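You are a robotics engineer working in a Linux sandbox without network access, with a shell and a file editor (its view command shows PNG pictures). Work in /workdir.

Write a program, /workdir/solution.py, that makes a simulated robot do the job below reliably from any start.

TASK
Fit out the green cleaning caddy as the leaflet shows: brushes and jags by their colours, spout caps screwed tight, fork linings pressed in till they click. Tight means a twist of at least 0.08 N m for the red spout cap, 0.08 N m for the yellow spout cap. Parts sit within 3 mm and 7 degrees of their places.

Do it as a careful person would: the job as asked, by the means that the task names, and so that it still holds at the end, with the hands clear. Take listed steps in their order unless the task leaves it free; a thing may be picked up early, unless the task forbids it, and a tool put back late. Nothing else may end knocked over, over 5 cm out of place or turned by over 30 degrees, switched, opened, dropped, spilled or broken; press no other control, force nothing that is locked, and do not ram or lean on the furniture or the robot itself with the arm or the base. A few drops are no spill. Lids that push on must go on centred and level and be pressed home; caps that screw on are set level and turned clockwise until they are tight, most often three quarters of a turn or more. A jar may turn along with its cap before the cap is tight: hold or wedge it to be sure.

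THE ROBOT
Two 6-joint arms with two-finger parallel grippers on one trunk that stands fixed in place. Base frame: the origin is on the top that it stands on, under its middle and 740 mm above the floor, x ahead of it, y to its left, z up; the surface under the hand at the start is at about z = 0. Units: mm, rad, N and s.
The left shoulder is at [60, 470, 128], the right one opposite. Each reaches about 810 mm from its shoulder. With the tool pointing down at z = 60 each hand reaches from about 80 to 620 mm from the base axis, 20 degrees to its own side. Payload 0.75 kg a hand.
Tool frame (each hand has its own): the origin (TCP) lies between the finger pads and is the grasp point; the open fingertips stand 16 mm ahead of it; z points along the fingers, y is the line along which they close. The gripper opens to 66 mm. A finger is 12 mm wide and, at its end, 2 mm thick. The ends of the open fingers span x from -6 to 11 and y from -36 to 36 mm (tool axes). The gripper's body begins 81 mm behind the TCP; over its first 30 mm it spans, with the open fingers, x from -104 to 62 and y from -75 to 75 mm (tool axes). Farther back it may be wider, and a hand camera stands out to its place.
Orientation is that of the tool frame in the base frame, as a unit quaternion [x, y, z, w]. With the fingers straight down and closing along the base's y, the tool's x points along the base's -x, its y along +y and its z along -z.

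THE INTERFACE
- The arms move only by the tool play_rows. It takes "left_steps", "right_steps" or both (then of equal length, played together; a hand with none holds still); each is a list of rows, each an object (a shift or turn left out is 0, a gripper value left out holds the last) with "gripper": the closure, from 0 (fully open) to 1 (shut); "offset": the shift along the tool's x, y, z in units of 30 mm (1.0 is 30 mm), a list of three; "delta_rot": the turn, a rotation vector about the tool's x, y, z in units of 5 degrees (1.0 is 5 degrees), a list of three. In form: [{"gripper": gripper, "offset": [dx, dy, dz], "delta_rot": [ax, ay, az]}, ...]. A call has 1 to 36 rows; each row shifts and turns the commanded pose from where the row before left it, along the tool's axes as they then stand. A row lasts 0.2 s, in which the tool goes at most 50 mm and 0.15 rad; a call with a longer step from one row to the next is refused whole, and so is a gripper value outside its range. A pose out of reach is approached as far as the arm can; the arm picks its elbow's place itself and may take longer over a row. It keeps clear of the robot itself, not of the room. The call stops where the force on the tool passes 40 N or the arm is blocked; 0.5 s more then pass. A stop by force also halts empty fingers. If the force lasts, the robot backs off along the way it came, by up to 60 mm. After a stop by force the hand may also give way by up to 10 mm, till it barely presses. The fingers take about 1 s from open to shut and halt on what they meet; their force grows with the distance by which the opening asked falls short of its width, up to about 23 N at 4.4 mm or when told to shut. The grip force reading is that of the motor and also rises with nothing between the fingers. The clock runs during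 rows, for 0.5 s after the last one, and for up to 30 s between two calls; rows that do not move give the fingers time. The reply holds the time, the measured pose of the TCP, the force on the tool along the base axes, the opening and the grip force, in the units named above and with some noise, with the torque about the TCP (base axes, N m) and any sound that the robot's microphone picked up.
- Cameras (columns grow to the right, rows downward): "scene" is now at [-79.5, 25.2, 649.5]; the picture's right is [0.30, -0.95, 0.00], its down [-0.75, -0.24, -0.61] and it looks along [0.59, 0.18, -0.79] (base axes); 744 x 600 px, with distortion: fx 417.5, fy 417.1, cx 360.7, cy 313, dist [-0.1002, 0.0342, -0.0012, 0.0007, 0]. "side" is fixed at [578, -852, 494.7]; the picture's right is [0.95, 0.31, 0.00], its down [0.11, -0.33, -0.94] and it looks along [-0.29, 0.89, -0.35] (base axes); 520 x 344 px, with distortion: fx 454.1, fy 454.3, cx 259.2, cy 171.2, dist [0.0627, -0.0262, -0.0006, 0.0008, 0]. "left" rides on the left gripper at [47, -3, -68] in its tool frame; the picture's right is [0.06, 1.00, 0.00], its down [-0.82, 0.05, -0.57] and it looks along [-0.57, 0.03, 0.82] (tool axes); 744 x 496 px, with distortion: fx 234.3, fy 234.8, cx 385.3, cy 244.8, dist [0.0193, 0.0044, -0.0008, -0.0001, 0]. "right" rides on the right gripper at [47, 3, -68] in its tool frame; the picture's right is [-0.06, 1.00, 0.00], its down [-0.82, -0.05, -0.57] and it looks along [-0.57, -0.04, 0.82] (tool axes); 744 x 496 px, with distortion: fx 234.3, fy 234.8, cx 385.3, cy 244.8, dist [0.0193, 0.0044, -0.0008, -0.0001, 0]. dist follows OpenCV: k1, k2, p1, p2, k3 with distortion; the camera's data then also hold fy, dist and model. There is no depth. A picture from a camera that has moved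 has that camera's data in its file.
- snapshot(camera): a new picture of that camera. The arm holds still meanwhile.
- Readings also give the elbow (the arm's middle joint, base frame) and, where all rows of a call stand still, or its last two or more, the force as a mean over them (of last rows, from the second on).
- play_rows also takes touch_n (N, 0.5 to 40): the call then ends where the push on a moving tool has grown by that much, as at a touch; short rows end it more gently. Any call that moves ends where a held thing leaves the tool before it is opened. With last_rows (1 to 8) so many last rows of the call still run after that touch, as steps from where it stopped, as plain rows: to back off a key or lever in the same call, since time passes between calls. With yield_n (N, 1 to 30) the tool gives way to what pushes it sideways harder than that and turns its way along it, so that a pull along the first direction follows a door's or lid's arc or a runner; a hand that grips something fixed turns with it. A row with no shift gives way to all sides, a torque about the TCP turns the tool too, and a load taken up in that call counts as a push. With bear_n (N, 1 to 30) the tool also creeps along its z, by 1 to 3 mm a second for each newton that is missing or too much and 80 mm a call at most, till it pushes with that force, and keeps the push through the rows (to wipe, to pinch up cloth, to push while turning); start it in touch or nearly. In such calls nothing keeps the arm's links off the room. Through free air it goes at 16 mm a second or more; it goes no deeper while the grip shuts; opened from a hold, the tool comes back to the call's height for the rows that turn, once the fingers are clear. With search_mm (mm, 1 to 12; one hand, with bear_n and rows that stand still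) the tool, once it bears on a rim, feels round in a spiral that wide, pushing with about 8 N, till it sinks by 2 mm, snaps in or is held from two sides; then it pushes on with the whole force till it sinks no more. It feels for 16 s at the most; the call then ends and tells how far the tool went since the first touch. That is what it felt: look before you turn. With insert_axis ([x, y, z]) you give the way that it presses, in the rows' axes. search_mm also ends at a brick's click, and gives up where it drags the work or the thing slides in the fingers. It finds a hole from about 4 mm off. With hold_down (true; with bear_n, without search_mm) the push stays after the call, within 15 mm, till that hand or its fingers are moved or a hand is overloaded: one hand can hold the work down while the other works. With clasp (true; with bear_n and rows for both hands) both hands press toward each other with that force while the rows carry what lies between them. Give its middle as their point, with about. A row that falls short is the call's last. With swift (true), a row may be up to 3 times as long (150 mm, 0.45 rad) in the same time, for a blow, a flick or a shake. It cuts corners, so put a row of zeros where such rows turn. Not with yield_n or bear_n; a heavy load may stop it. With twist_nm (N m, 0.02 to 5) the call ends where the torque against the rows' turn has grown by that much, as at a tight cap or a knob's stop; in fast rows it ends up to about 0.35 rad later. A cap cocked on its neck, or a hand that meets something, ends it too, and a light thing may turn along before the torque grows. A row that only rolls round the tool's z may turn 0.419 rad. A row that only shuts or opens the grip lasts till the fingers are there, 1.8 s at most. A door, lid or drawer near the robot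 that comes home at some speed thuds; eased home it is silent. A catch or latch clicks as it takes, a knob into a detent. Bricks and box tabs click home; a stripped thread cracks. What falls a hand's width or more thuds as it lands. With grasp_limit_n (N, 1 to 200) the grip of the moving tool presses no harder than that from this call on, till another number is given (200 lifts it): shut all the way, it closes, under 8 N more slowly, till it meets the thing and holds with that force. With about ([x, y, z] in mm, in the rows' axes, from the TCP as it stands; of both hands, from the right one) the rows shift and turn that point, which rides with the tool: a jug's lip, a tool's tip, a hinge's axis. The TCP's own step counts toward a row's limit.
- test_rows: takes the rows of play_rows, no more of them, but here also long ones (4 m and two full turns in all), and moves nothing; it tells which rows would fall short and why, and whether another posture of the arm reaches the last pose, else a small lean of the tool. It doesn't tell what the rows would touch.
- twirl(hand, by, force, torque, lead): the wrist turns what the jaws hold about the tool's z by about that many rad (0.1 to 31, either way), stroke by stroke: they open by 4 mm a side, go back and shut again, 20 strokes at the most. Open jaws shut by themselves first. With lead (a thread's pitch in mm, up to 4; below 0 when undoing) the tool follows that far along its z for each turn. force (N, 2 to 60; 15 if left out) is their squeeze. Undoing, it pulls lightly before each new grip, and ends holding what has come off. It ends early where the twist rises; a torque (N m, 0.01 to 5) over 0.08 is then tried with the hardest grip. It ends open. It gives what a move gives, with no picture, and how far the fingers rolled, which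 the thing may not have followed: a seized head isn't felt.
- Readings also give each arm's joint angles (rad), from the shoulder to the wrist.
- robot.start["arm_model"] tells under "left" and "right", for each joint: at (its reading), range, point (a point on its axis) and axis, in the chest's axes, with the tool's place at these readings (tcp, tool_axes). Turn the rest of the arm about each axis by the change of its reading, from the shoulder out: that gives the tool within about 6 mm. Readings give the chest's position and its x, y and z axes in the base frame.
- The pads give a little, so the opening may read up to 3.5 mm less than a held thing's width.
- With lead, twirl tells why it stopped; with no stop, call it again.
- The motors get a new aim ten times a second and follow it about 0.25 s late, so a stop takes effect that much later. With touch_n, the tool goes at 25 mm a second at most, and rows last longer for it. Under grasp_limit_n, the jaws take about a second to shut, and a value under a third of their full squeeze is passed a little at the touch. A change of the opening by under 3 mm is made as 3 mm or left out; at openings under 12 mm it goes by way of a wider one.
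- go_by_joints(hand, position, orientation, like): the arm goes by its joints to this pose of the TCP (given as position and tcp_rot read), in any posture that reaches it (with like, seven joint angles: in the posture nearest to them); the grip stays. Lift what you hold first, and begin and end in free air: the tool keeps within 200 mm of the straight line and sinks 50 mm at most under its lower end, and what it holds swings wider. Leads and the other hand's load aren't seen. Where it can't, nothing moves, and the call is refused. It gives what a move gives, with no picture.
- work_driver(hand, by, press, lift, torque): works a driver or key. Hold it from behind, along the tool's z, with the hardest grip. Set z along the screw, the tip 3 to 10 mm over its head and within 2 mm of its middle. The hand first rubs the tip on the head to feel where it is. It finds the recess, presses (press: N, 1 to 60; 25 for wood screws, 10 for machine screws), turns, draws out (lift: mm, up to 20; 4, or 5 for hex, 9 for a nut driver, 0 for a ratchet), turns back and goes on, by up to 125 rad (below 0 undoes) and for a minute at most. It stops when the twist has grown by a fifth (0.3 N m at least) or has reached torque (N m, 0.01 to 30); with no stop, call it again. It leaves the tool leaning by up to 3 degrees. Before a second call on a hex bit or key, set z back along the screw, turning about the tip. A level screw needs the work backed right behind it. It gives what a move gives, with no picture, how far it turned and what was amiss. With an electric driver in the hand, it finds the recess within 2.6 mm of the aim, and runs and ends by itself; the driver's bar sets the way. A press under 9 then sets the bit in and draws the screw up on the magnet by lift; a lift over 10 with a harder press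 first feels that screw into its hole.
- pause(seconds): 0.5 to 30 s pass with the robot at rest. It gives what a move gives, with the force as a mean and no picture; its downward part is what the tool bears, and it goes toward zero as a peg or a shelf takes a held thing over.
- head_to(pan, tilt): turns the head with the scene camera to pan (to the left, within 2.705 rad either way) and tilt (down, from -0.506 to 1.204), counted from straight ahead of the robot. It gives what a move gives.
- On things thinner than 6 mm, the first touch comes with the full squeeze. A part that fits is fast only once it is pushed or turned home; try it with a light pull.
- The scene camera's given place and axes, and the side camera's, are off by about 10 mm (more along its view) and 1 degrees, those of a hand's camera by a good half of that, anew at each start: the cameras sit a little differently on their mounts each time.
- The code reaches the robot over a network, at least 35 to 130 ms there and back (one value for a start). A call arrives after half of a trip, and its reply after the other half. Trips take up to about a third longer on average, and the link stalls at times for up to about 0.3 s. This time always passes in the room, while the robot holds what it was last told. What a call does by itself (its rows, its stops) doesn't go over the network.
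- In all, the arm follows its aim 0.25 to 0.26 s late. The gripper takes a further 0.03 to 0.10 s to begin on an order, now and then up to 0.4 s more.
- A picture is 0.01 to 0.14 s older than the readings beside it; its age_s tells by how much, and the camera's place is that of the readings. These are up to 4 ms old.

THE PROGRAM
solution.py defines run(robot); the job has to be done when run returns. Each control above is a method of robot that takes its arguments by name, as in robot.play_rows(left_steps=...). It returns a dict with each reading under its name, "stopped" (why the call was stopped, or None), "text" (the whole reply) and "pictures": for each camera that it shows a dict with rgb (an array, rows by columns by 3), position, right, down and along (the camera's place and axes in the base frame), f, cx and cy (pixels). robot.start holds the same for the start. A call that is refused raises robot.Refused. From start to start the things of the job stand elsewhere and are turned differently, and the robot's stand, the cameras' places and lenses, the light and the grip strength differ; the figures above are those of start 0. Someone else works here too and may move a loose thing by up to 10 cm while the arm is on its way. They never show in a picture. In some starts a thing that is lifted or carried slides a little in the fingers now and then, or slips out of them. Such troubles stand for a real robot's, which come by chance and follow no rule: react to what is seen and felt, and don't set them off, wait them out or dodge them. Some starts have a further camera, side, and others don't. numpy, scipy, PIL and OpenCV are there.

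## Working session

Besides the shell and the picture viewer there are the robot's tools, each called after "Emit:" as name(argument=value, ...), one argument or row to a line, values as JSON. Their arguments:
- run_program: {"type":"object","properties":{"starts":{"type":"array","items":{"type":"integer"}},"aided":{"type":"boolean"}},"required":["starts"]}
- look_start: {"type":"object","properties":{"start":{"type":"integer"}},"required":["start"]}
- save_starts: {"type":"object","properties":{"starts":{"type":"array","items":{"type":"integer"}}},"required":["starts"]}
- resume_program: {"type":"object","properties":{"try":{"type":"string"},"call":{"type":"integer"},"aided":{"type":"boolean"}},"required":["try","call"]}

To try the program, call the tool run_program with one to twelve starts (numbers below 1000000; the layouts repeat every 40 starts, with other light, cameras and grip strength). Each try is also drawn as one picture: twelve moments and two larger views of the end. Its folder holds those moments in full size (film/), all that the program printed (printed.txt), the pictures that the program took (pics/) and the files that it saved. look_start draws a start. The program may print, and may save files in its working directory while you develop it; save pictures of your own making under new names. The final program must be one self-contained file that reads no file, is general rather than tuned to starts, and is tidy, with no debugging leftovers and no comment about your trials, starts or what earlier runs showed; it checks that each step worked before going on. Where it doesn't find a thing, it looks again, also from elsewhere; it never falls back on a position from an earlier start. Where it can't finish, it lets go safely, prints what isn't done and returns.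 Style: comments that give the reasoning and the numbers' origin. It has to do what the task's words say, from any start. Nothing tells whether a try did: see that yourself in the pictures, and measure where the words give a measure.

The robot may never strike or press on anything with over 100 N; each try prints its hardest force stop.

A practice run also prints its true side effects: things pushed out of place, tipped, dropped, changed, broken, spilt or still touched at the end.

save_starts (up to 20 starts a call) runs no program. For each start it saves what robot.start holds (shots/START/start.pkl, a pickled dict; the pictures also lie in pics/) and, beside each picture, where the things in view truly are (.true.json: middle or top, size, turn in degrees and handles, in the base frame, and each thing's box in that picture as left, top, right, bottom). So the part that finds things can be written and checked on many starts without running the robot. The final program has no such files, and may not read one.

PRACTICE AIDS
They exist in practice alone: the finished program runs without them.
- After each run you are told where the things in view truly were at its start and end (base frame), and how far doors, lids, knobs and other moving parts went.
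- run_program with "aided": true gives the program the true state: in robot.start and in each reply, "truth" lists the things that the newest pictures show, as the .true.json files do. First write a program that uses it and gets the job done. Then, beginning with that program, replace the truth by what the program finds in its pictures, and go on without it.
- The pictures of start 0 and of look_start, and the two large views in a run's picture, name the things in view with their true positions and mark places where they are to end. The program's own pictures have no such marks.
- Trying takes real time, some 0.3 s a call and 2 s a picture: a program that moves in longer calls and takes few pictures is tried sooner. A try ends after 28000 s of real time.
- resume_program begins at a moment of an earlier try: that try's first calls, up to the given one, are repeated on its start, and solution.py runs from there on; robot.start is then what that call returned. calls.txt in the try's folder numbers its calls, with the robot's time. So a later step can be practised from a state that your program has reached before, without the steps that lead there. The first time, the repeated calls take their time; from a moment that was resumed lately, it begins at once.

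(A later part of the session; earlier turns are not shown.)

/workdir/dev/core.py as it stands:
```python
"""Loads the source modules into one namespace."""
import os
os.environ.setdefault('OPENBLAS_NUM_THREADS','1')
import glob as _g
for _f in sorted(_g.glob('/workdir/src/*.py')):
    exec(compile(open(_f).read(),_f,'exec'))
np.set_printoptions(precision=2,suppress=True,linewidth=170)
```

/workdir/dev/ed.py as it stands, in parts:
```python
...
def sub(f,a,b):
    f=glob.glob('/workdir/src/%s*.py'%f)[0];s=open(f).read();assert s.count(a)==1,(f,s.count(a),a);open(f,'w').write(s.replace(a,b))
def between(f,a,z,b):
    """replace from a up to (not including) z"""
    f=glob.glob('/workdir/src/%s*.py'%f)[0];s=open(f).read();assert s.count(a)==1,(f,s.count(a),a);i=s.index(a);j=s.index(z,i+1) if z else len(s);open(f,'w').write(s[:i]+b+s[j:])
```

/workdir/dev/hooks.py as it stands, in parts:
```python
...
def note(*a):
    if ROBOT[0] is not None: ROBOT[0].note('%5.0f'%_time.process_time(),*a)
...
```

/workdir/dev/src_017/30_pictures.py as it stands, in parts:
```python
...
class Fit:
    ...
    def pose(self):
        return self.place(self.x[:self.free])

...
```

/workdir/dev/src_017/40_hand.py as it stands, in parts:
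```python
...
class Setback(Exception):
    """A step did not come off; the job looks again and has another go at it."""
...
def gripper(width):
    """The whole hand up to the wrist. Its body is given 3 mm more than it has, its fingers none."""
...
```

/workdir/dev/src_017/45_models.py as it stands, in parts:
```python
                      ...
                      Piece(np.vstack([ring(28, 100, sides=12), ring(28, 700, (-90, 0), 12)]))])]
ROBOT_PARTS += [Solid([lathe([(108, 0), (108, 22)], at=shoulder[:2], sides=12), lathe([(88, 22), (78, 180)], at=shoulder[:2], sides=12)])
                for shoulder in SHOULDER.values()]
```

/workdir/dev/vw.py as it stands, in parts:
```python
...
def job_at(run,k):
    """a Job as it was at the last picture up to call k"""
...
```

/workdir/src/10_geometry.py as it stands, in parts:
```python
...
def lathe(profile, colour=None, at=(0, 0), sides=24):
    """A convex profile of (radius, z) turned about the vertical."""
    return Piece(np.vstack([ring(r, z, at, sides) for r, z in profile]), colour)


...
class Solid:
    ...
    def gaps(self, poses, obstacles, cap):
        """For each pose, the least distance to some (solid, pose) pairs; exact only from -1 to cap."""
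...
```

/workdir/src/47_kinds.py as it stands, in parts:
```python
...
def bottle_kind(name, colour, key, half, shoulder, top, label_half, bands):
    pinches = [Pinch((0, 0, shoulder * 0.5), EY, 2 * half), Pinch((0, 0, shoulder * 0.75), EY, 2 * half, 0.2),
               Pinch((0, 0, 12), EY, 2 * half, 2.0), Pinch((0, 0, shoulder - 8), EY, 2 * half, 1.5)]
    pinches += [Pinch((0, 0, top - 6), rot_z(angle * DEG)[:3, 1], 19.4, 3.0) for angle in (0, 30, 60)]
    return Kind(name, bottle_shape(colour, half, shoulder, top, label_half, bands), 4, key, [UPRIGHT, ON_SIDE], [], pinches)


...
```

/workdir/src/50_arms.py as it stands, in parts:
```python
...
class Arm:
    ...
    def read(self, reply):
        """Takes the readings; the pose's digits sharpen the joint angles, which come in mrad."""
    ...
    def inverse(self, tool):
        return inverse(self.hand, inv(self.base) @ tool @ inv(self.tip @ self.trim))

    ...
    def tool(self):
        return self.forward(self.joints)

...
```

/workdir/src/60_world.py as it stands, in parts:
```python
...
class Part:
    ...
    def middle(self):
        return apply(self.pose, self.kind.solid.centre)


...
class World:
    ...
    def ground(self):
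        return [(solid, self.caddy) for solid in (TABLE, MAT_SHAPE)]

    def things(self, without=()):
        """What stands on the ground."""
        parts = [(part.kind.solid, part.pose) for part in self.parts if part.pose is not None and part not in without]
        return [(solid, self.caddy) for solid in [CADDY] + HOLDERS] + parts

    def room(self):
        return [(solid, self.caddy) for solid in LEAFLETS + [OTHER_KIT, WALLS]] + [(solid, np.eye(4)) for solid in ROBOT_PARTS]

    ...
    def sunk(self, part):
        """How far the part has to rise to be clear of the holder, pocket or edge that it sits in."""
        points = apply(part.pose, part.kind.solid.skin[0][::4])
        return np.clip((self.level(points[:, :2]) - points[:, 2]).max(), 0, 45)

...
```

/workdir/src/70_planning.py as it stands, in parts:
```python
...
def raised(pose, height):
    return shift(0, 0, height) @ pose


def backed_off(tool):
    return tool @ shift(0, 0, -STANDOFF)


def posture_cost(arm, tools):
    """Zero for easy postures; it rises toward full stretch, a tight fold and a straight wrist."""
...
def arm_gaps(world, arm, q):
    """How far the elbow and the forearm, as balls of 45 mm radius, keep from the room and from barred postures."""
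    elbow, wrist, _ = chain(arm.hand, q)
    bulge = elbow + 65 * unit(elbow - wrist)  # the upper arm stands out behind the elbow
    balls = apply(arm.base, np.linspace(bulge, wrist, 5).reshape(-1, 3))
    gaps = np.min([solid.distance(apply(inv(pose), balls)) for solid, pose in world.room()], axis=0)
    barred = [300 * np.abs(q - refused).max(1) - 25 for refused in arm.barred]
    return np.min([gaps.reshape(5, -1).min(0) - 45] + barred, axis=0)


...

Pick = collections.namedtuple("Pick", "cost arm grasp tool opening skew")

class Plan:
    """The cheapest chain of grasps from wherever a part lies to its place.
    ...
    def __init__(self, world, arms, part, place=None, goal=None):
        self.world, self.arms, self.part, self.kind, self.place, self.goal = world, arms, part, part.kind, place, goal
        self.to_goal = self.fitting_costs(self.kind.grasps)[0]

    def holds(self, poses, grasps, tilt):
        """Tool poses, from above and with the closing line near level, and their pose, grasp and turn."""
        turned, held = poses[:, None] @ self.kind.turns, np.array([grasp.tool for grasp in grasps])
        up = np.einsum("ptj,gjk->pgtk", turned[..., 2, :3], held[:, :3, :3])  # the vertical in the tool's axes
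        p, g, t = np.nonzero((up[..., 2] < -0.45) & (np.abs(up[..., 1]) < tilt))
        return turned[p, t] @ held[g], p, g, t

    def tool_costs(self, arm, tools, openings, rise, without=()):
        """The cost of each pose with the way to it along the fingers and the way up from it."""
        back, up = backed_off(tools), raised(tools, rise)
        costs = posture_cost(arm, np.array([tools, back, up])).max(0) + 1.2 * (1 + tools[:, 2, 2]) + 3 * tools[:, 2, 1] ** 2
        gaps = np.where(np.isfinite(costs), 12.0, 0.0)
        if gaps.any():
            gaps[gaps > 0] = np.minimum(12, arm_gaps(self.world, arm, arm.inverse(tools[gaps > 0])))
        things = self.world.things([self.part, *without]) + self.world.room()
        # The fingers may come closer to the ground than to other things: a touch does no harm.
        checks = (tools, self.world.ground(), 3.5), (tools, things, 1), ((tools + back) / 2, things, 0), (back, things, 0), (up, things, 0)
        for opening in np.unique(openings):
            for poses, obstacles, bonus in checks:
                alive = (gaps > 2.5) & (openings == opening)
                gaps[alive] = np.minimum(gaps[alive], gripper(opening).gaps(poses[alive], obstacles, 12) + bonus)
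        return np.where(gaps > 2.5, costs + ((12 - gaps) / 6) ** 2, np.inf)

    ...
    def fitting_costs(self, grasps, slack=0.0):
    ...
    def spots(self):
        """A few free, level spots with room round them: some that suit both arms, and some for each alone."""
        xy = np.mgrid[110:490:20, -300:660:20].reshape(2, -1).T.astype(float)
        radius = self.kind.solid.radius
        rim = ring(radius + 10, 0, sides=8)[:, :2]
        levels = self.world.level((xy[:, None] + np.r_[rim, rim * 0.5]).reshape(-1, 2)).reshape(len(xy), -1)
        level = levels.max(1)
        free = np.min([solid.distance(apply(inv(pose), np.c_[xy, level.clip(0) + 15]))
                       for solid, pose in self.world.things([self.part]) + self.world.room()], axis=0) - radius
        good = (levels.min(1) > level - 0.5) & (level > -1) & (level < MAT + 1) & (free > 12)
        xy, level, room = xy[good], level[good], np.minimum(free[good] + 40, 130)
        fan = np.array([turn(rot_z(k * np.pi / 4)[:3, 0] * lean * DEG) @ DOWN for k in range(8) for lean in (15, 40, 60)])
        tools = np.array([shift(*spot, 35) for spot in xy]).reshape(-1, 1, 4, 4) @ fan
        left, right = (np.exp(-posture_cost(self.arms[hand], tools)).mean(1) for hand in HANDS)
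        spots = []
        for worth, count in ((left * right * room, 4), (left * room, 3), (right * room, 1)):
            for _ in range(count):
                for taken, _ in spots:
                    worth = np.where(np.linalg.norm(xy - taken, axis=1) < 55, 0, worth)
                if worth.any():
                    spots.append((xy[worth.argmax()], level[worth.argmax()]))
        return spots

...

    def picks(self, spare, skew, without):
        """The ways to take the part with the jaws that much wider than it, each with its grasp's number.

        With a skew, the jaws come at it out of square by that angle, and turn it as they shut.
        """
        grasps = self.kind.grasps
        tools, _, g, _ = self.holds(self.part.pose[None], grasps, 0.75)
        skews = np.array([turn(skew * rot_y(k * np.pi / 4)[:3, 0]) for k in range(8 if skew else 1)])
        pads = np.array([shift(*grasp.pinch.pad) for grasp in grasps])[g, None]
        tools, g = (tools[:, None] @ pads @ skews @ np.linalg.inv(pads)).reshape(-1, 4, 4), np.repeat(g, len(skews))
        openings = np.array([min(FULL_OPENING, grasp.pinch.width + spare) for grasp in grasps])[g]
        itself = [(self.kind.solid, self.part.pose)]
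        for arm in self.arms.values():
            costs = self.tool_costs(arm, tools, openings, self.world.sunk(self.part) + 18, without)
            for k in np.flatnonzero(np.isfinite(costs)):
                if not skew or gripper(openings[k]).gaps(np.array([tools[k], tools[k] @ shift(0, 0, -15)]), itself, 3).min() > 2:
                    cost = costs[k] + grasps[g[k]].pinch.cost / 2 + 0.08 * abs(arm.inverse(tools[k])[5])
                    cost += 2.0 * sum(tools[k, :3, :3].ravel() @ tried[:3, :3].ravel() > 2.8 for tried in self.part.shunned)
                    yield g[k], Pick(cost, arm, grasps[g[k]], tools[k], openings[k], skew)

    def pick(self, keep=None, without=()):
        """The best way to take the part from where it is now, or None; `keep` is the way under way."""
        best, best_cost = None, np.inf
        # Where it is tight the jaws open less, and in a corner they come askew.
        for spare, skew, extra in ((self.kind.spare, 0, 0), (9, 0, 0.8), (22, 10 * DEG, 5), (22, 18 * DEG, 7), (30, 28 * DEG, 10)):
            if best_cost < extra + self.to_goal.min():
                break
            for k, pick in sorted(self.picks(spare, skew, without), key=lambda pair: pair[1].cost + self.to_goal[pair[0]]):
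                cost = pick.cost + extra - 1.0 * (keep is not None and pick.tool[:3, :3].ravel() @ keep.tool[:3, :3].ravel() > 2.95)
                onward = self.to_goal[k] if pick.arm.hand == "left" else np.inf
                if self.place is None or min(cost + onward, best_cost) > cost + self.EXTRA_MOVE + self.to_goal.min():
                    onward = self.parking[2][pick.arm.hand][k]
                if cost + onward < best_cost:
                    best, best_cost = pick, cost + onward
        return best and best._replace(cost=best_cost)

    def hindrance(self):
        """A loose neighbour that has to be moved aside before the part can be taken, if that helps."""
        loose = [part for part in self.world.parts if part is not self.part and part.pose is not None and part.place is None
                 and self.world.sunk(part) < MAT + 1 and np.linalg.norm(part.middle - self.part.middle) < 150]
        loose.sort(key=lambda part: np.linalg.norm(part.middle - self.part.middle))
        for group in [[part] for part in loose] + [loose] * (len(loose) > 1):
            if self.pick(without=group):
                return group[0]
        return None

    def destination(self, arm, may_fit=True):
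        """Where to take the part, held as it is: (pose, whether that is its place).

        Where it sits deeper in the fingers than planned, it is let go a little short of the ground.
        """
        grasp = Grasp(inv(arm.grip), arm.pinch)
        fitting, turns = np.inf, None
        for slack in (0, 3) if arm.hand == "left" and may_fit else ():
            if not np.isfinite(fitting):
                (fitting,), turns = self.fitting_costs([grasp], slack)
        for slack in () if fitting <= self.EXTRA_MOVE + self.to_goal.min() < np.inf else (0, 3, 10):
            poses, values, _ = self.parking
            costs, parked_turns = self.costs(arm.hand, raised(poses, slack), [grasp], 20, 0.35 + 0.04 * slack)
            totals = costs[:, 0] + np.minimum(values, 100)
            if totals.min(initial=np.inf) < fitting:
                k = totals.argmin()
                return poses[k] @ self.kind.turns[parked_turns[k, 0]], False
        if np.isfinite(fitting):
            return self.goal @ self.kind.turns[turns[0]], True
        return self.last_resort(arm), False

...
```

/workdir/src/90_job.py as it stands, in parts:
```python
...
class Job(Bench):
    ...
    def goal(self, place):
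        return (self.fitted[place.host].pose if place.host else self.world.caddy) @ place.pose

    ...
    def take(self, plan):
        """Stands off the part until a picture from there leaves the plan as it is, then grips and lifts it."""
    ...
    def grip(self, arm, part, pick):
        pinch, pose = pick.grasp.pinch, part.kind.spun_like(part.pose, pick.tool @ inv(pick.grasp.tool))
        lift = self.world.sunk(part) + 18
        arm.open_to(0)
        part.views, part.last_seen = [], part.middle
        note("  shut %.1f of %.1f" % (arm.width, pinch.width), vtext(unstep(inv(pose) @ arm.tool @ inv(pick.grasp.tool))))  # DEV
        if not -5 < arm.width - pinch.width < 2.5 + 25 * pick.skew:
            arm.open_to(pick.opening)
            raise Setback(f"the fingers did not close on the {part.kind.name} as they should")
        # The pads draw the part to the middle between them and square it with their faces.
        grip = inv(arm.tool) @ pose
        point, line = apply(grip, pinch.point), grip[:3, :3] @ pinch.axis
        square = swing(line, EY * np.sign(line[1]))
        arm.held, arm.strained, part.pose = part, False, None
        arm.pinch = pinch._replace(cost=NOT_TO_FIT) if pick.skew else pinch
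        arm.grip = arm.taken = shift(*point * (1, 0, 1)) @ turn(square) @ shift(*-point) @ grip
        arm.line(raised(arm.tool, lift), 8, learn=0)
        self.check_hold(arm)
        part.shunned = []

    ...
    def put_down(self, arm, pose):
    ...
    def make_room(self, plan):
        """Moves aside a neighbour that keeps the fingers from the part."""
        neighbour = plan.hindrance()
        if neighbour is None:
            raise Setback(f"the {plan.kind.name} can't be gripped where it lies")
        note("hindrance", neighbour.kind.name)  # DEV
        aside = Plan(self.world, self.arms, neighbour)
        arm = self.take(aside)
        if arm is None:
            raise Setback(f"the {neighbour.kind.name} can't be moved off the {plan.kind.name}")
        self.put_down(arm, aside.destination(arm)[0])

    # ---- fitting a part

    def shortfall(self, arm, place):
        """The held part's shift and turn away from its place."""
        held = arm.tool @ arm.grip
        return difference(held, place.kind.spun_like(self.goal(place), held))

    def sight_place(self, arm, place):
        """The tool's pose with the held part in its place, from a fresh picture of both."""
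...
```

View /workdir/pics/a.png

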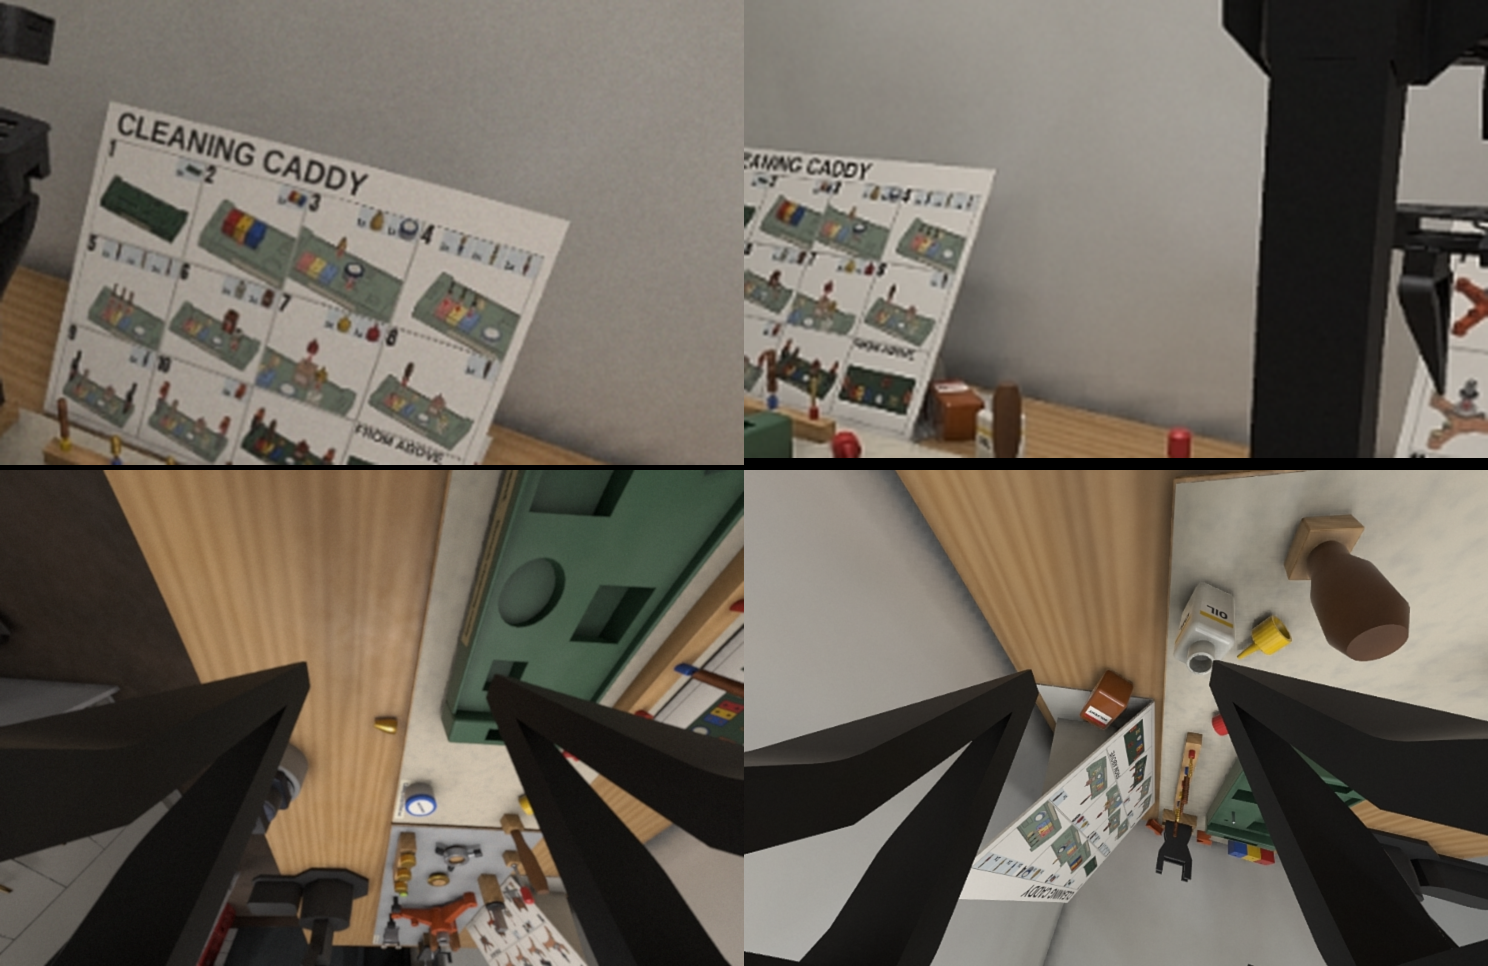

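```bash
cd /workdir/dev; cat > q2.py <<'E'
from p2 import *
import core
job=job_at('018_start38',80);W=job.world
part=[p for p in W.parts if 'solvent' in p.kind.name][0];oil=[p for p in W.parts if 'oil' in p.kind.name][0]
k=part.kind
for z in (12,7):
  k.pinches=[Pinch((0,0,z),EY,44)];k.__dict__.pop('grasps',None)
  plan=Plan(W,job.arms,part);grasps=k.grasps
  tools,_,g,_=plan.holds(part.pose[None],grasps,0.75)
  for arm in job.arms.values():
    q=arm.inverse(tools)
    for i,T in enumerate(tools):
        if not np.isnan(q[i]).any():
            pc=posture_cost(arm,np.array([T,backed_off(T),raised(T,20)]))
            G=gripper(53);obs=W.things([part,oil])+W.room()
            print(z,arm.hand,T[:3,2].round(2),T[:3,0].round(2),q[i].round(2),pc.round(1),G.gaps(np.array([T,backed_off(T),raised(T,6),raised(T,20)]),obs,12).round(1),G.gaps(T[None],W.ground(),12).round(1))
for up in (0,5,10,20): print(up,k.solid.gaps(raised(part.pose,up)[None],W.room(),20))
E
python3 q2.py
```

```text
12 right [ 0.32  0.58 -0.74] [0.44 0.6  0.67] [0.74 1.15 0.5  0.3  0.82 2.79] [1.2 0.2 1.3] [-3.5 11.7 -3.5 -3.5] [3.5]
12 right [ 0.43  0.72 -0.55] [0.35 0.43 0.84] [0.73 0.99 0.96 0.87 0.34 2.21] [0.8 0.9 0.7] [ 2.2  0.6  1.8 -1.1] [-24.1]
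12 right [ 0.43  0.72 -0.55] [-0.35 -0.43 -0.84] [ 0.73  0.99  0.94  0.84  0.35 -0.89] [0.8 0.9 0.7] [ 1.2  4.6 -0.  -2.9] [3.3]
12 right [ 0.32  0.58 -0.74] [-0.44 -0.6  -0.67] [ 0.74  1.18  0.43  0.29  0.85 -0.34] [inf 0.3 inf] [ 0.3 12.  -0.2 -1.6] [12.]
7 right [ 0.32  0.58 -0.74] [0.44 0.6  0.67] [0.74 1.1  0.59 0.32 0.77 2.76] [0.9 0.  1. ] [ 0.7 11.1  0.7  0.7] [3.8]
7 right [ 0.43  0.72 -0.55] [0.35 0.43 0.84] [0.73 0.97 1.   0.92 0.33 2.16] [0.8 0.9 0.7] [ 1.2 -0.2  2.9  1.8] [-23.8]
7 right [ 0.43  0.72 -0.55] [-0.35 -0.43 -0.84] [ 0.73  0.97  0.99  0.88  0.34 -0.95] [0.8 0.9 0.7] [3.6 3.6 2.8 1. ] [1.6]
7 right [ 0.32  0.58 -0.74] [-0.44 -0.6  -0.67] [ 0.74  1.12  0.54  0.31  0.8  -0.36] [1.1 0.1 1.2] [ 4.  12.   3.5  2.1] [12.]
0 [13.01]
5 [10.61]
10 [8.21]
20 [3.41]
```

```bash
cd /workdir/dev; cp -r ../src src_018; cat ed.py; cat > e1.py <<'E'
from ed import *
sub('47',"Pinch((0, 0, 12), EY, 2 * half, 2.0), Pinch((0, 0, shoulder - 8), EY, 2 * half, 1.5)]",
 "Pinch((0, 0, 12), EY, 2 * half, 2.0), Pinch((0, 0, shoulder - 8), EY, 2 * half, 1.5),\n               Pinch((0, 0, 7), EY, 2 * half, NOT_TO_FIT)]")
sub('45',"lathe([(88, 22), (78, 180)]","lathe([(98, 22), (92, 180)]")
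sub('70',"barred = [300 * np.abs(q - refused).max(1) - 25 for refused in arm.barred]","barred = [300 * np.abs(q - refused).max(1) - 20 - 5 * len(arm.barred) for refused in arm.barred]")
sub('70',"""            gaps[gaps > 0] = np.minimum(12, arm_gaps(self.world, arm, arm.inverse(tools[gaps > 0])))
""","""            postures = arm.inverse(np.array([tools, back, up])[:, gaps > 0] if arm.barred else tools[None, gaps > 0])
            gaps[gaps > 0] = np.min([arm_gaps(self.world, arm, q) for q in postures], axis=0).clip(max=12)
""")
sub('70','"cost arm grasp tool opening skew"','"cost arm grasp tool opening skew lift"')
sub('70','''    def picks(self, spare, skew, without):
        """The ways to take the part with the jaws that much wider than it, each with its grasp's number.
''','''    def picks(self, spare, skew, lift, without):
        """The ways to take and lift the part with the jaws that much wider than it, each with its grasp's number.
''')
sub('70',"        itself = [(self.kind.solid, self.part.pose)]\n","        itself, lift = [(self.kind.solid, self.part.pose)], lift + self.world.sunk(self.part)\n")
sub('70',"openings, self.world.sunk(self.part) + 18, without)","openings, lift, without)")
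sub('70',"openings[k], skew)\n","openings[k], skew, lift)\n")
between('70',"        # Where it is tight the jaws open less","            for k, pick in sorted(",'''        # Where it is tight the jaws open less, under the leaflet they lift less, and in a corner they come askew.
        for spare, skew, lift, extra in ((self.kind.spare, 0, 18, 0), (9, 0, 18, 0.8), (9, 0, 8, 4), (22, 10, 18, 5), (22, 18, 18, 7), (30, 28, 18, 10)):
            if best_cost < extra + self.to_goal.min():
                break
''')
sub('70',"self.picks(spare, skew, without)","self.picks(spare, skew * DEG, lift, without)")
between('70',"    def hindrance(self):","    def destination(",'''    def hindrance(self):
        """A plan to move aside the loose neighbour that is most in the hand's way, if that helps."""
        loose = [part for part in self.world.parts if part is not self.part and part.pose is not None and part.place is None
                 and self.world.sunk(part) < MAT + 1]
        pick = self.pick(without=loose)
        if pick is None or not loose:
            return None
        hand, tools = gripper(pick.opening), np.array([pick.tool, backed_off(pick.tool), raised(pick.tool, pick.lift)])
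        aside = Plan(self.world, self.arms, min(loose, key=lambda part: hand.gaps(tools, [(part.kind.solid, part.pose)], 50).min()))
        aside.reserved = [(hand, raised(tool, -20)) for tool in tools[:2]]
        return aside

''')
sub('70',"        self.to_goal = self.fitting_costs(self.kind.grasps)[0]\n","        self.to_goal = self.fitting_costs(self.kind.grasps)[0]\n        self.reserved = []  # space that the part is not to be put down in\n")
sub('70',"self.world.things([self.part]) + self.world.room()], axis=0) - radius","self.world.things([self.part]) + self.world.room() + self.reserved], axis=0) - radius")
sub('90',"        lift = self.world.sunk(part) + 18\n","")
sub('90',"raised(arm.tool, lift), 8","raised(arm.tool, pick.lift), 8")
between('90',"        neighbour = plan.hindrance()","    # ---- fitting a part",'''        aside = plan.hindrance()
        if aside is None:
            raise Setback(f"the {plan.kind.name} can't be gripped where it lies")
        note("hindrance", aside.kind.name)  # DEV
        arm = self.take(aside)
        if arm is None:
            raise Setback(f"the {aside.kind.name} can't be moved away from the {plan.kind.name}")
        self.put_down(arm, aside.destination(arm)[0])

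''')
E
python3 e1.py; cat > q3.py <<'E'
from p2 import *
import time
job=job_at('018_start38',80);W=job.world
part=[p for p in W.parts if 'solvent' in p.kind.name][0];pl=job.PL['solvent bottle']
t=time.time();plan=Plan(W,job.arms,part,pl,job.goal(pl));print(plan.pick(),time.time()-t);a=plan.hindrance();print(a and a.kind.name,time.time()-t);print(a.spots());p=a.pick();print(p.arm.hand,p.cost)
job=job_at('018_start13',262);W=job.world
part=[p for p in W.parts if p.kind.name=='fork lining' and p.pose is not None and abs(p.middle[0]-251)<30][0]
pl=job.PL['left lining'];plan=Plan(W,job.arms,part,pl,job.goal(pl));pick=plan.pick();print(pick.tool.round(2),pick.cost)
E
python3 q3.py; cat t2.py
```

```text
import glob
def sub(f,a,b):
    f=glob.glob('/workdir/src/%s*.py'%f)[0];s=open(f).read();assert s.count(a)==1,(f,s.count(a),a);open(f,'w').write(s.replace(a,b))
def between(f,a,z,b):
    """replace from a up to (not including) z"""
    f=glob.glob('/workdir/src/%s*.py'%f)[0];s=open(f).read();assert s.count(a)==1,(f,s.count(a),a);i=s.index(a);j=s.index(z,i+1) if z else len(s);open(f,'w').write(s[:i]+b+s[j:])
Pick(cost=np.float64(24.407231014051902), arm=<core.Arm object at 0x7ff55a2a5950>, grasp=Grasp(tool=array([[ 0.71,  0.  ,  0.71, -9.19],
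       [ 0.  ,  1.  ,  0.  ,  0.  ],
       [-0.71,  0.  ,  0.71,  2.05],
       [ 0.  ,  0.  ,  0.  ,  1.  ]]), pinch=Pinch(point=(0, 0, 7), axis=array([0., 1., 0.]), width=44, cost=6.0, pad=(3, 0, 10))), tool=array([[ -0.16,  -0.93,   0.32, 562.09],
       [ -0.74,   0.33,   0.58,  45.92],
       [ -0.65,  -0.14,  -0.74,  31.85],
       [  0.  ,   0.  ,   0.  ,   1.  ]]), opening=np.float64(66.0), skew=0.3141592653589793, lift=np.float64(20.402955712160455)) 1.95945405960083
oil bottle 2.047757387161255
[(array([310.,  20.]), np.float64(12.0)), (array([310., -80.]), np.float64(12.0)), (array([250.,  40.]), np.float64(12.0)), (array([130., -40.]), np.float64(-0.0)), (array([330., 540.]), np.float64(12.0)), (array([270., 540.]), np.float64(12.0)), (array([130., 220.]), np.float64(-0.0)), (array([ 110., -160.]), np.float64(-0.0))]
right 0.36366915704586666
[[ -0.06  -1.     0.06 250.09]
 [ -0.71   0.09   0.7  515.62]
 [ -0.71  -0.    -0.71  32.39]
 [  0.     0.     0.     1.  ]] 12.25134741584958
"""planner on the true layouts"""
from core import *
import os,time,sys,types,json,glob,rec,live,core
NAMES={'three colour tip block':BLOCK,'patch tin':TIN,'brass rod guide':GUIDE,'wooden rod handle':HANDLE,'caddy fork':FORK,'orange fork lining':LINING,'square solvent bottle':SOLVENT,'square oil bottle':OIL,'red spout cap':RED_CAP,'yellow spout cap':YELLOW_CAP}
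for c in JAGS: NAMES[c+' bore brush']=BRUSHES[c];NAMES[c+' patch jag']=JAGS[c]
def truth(s): return list({(t['name'],tuple(t['centre'])):t for f in glob.glob(f'/workdir/shots/{s}/pics/*.true.json') for t in json.load(open(f))['things']}.values())
def caddy_of(s): return shift(310,190+min(t['centre'][1] for t in truth(s) if t['name']=='caddy fork')-425,0)
def world_of(s):
    C=caddy_of(s);A={h:Arm(rec.Replay('016_start40'),h) for h in HANDS};W=World(types.SimpleNamespace(caddy=C,arms=A),list(leaflet()));W.surveyed=True
    for t in truth(s):
        k=NAMES[t['name']];p=next(p for p in W.parts if p.kind is k and p.pose is None)
        R=rot_z(t['yaw']*DEG)@(rot_z(np.pi/2) if k in(BLOCK,FORK,LINING) else np.eye(4))
        if t['tilt']>45: R=rot_z((t['yaw']+24.5+90)*DEG)@FLAT if k is LINING else rot_z((t['yaw']+90+float(os.environ.get('DY',0)))*DEG)@ON_SIDE
        p.pose=shift(*(t['centre']-apply(R,k.solid.centre)))@R
    for k,xy in((RED_CAP,(60,-240)),(YELLOW_CAP,(10,-290)),(LINING,(175,385))):
        for p in W.parts:
            if p.kind is k and p.pose is None: p.pose=C@k.laid(rot_z(s)@(FLAT if k is LINING else ON_SIDE),xy,12)
    return W,A
def desc(T): return '(%d,%d,%d t%d)'%(*T[:3,3],np.degrees(angle_between(T[:3,2],-EZ)))
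if __name__=='__main__':
  for s in map(int,sys.argv[1:]):
    W,A=world_of(s);done={};t0=time.time();tr=0
    def home(h): A[h].q=inverse(h,shift(330,SHOULDER[h][1],280)@DOWN)
    for pl in W.places:
        part=next(p for p in W.parts if p.kind is pl.kind and p.place is None);goal=(done[pl.host].pose if pl.host else W.caddy)@pl.pose;t=time.time();o=[]
        try:
            for n in range(5):
                plan=Plan(W,A,part,pl,goal);pk=plan.pick()
                if pk is None:
                    h=plan.hindrance()
                    if h is None: raise Setback('no grasp')
                    p2=Plan(W,A,h);pk=p2.pick();pk.arm.grip,pk.arm.pinch=inv(pk.grasp.tool),pk.grasp.pinch;h.pose=p2.destination(pk.arm)[0];o.append('moved '+h.kind.name);continue
                tot,arm,g,tool,op,sk=pk
                r=route(W,arm,backed_off(tool),gripper(op));arm.grip,arm.pinch=inv(g.tool),g.pinch
                dest,fin=plan.destination(arm)
                arm.q=inverse(arm.hand,raised(tool,part.kind.sunk+18))
                body=Solid(gripper(g.pinch.width).pieces+part.kind.solid.moved(inv(g.tool)).pieces)
                r2=route(W,arm,raised(dest,pl.depth+9 if fin else 20)@g.tool,body,[part])
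                o.append('%s%s>%s c%.1f z%d s%d'%(arm.hand[0],desc(tool),desc(dest@g.tool),tot,g.pinch.point[2],round(sk/DEG)))
                part.pose=dest;arm.q=inverse(arm.hand,backed_off(dest@g.tool))
                if arm.hand=='right': home('right')
                if fin: break
        except Setback as e: o.append('FAIL '+str(e));home('left')
        part.pose=goal;part.place=pl;done[pl.name]=part
        if len(sys.argv)<3 or 'FAIL' in o[-1] or len(o)>2: print(s,pl.name,' | '.join(o),'%.1fs'%(time.time()-t),flush=True)
```

```bash
cd /workdir/dev; echo '{}' > only.json; python3 - <<'E'
s=open('t2.py').read()
s=s.replace("p2=Plan(W,A,h);pk=p2.pick()","p2=h;h=p2.part;pk=p2.pick()").replace("tot,arm,g,tool,op,sk=pk","tot,arm,g,tool,op,sk,lf=pk")
open('t2.py','w').write(s)
E
cat hooks.py | head -70; cat st.py
```

```text
"""Logging hooks for the DEV lines."""
import time as _time, json as _json, glob as _glob, os as _os, re as _re
ROBOT=[None]; TRUE0=[]; SURVEY=[None]
def note(*a):
    if ROBOT[0] is not None: ROBOT[0].note('%5.0f'%_time.process_time(),*a)
def pose_text(T): return '(%.1f,%.1f,%.1f t%.1f a%d y%.1f)'%(*T[:3,3],np.degrees(np.arccos(min(1,abs(T[2,2])))),np.degrees(np.arctan2(T[1,2],T[0,2])),np.degrees(np.arctan2(-T[0,1],T[1,1])))
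_NAMES={'three colour tip block':'tip block','patch tin':'patch tin','brass rod guide':'brass guide','wooden rod handle':'rod handle','caddy fork':'fork','orange fork lining':'fork lining','square solvent bottle':'solvent bottle','square oil bottle':'oil bottle','red spout cap':'red cap','yellow spout cap':'yellow cap'}
for _c in('red','yellow','blue'): _NAMES[_c+' bore brush']=_c+' brush';_NAMES[_c+' patch jag']=_c+' jag'
def load_truth(s):
    TRUE0[:]=[t for f in _glob.glob(f'/workdir/shots/{s%40}/pics/*.true.json') for t in _json.load(open(f))['things']]
def truth_caddy():
    return shift(310,190+min(t['centre'][1] for t in TRUE0 if t['name']=='caddy fork')-425,0)
_init=Survey.__init__
def _spy(self,*a):
    _init(self,*a);SURVEY[0]=self
Survey.__init__=_spy
def to_true(T): return truth_caddy()@inv(SURVEY[0].caddy)@T
def show(part,m):
    if m.pose is None: return 'none'
    T=to_true(m.pose);c=apply(T,part.kind.solid.centre);T[:3,3]=c;s=pose_text(T)+' lean'*int(m.lean>.1)+' DOWN'*int(m.pose[2,2]<-.7)
    L=[t for t in list(getattr(ROBOT[0],'truth',None) or [])+TRUE0 if _NAMES.get(t['name'])==part.kind.name]
    if L:
        t=min(L,key=lambda t:np.linalg.norm(c-t['centre']));d=c-t['centre']
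        s+=(' err %.1f,%.1f,%.1f t%d'%(*d,t['tilt'])) if np.linalg.norm(d)<30 else ' FAR'
    return s
def grip_text(arm,grip):
    pad=shift(*arm.pinch.pad);v=unstep(inv(pad)@grip@inv(arm.taken)@pad)
    return '[%.1f %.1f %.1f | %.1f %.1f %.1f]'%(*v[:3],*np.degrees(v[3:]))
def vtext(v): return '[%.1f %.1f %.1f | %.1f %.1f %.1f]'%(*v[:3],*np.degrees(v[3:]))
def chosen_places(places):
    try: only=_json.load(open('/workdir/dev/only.json')).get(str(START[0]))
    except Exception: only=None
    return [p for p in places if not only or any(o in p.name for o in only)]
START=[0]
import pickle as _pickle
_look=Bench.look
LIVE=[False]
def _state(job):
    w=job.world
    return dict(k=job.robot.n,parts=[(p.kind.name,p.pose,p.place and p.place.name) for p in w.parts],caddy=w.caddy,truth=job.robot.truth,x=w.survey.x,first=w.survey.first_guess,
      arms={h:dict(q=a.q,mount=a.mount,width=a.width,held=w.parts.index(a.held) if a.held else None,grip=a.grip,taken=a.taken,pinch=a.pinch and tuple(a.pinch),trim=a.trim) for h,a in job.arms.items()})
def _spylook(self,arm,about=()):
    v=_look(self,arm,about)
    if LIVE[0] and self.world.surveyed:
        d=_state(self);d.update(hand=arm.hand,f=v.f,centre=v.centre,camera=v.camera,q=v.q,tool=arm.tool,width=arm.width,mount=arm.mount,trim=arm.trim,held=arm.held and arm.held.kind.name,grip=arm.grip,about=[p.kind.name for p in about if p])
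        _pickle.dump(d,open('views.pkl','ab'))
    return v
Bench.look=_spylook
"""insertion attempts per place"""
import sys,os,re,collections
A=collections.defaultdict(list)
for run in sorted(r for r in os.listdir('/workdir/runs') if r[:3] in sys.argv[1:]):
    place=None;n=0;rmax=0
    for line in open(f'/workdir/runs/{run}/log.txt'):
        m=re.search(r'===== (.*)',line)
        if m: place=m.group(1).strip()
        m=re.search(r'feel r([\d.]+)',line)
        if m: rmax=max(rmax,float(m.group(1)))
        if ' down ' in line: A[place].append('%.0f'%rmax if 'True' in line else 'X');rmax=0
for k,v in A.items(): print(k.ljust(15),''.join(v))
```

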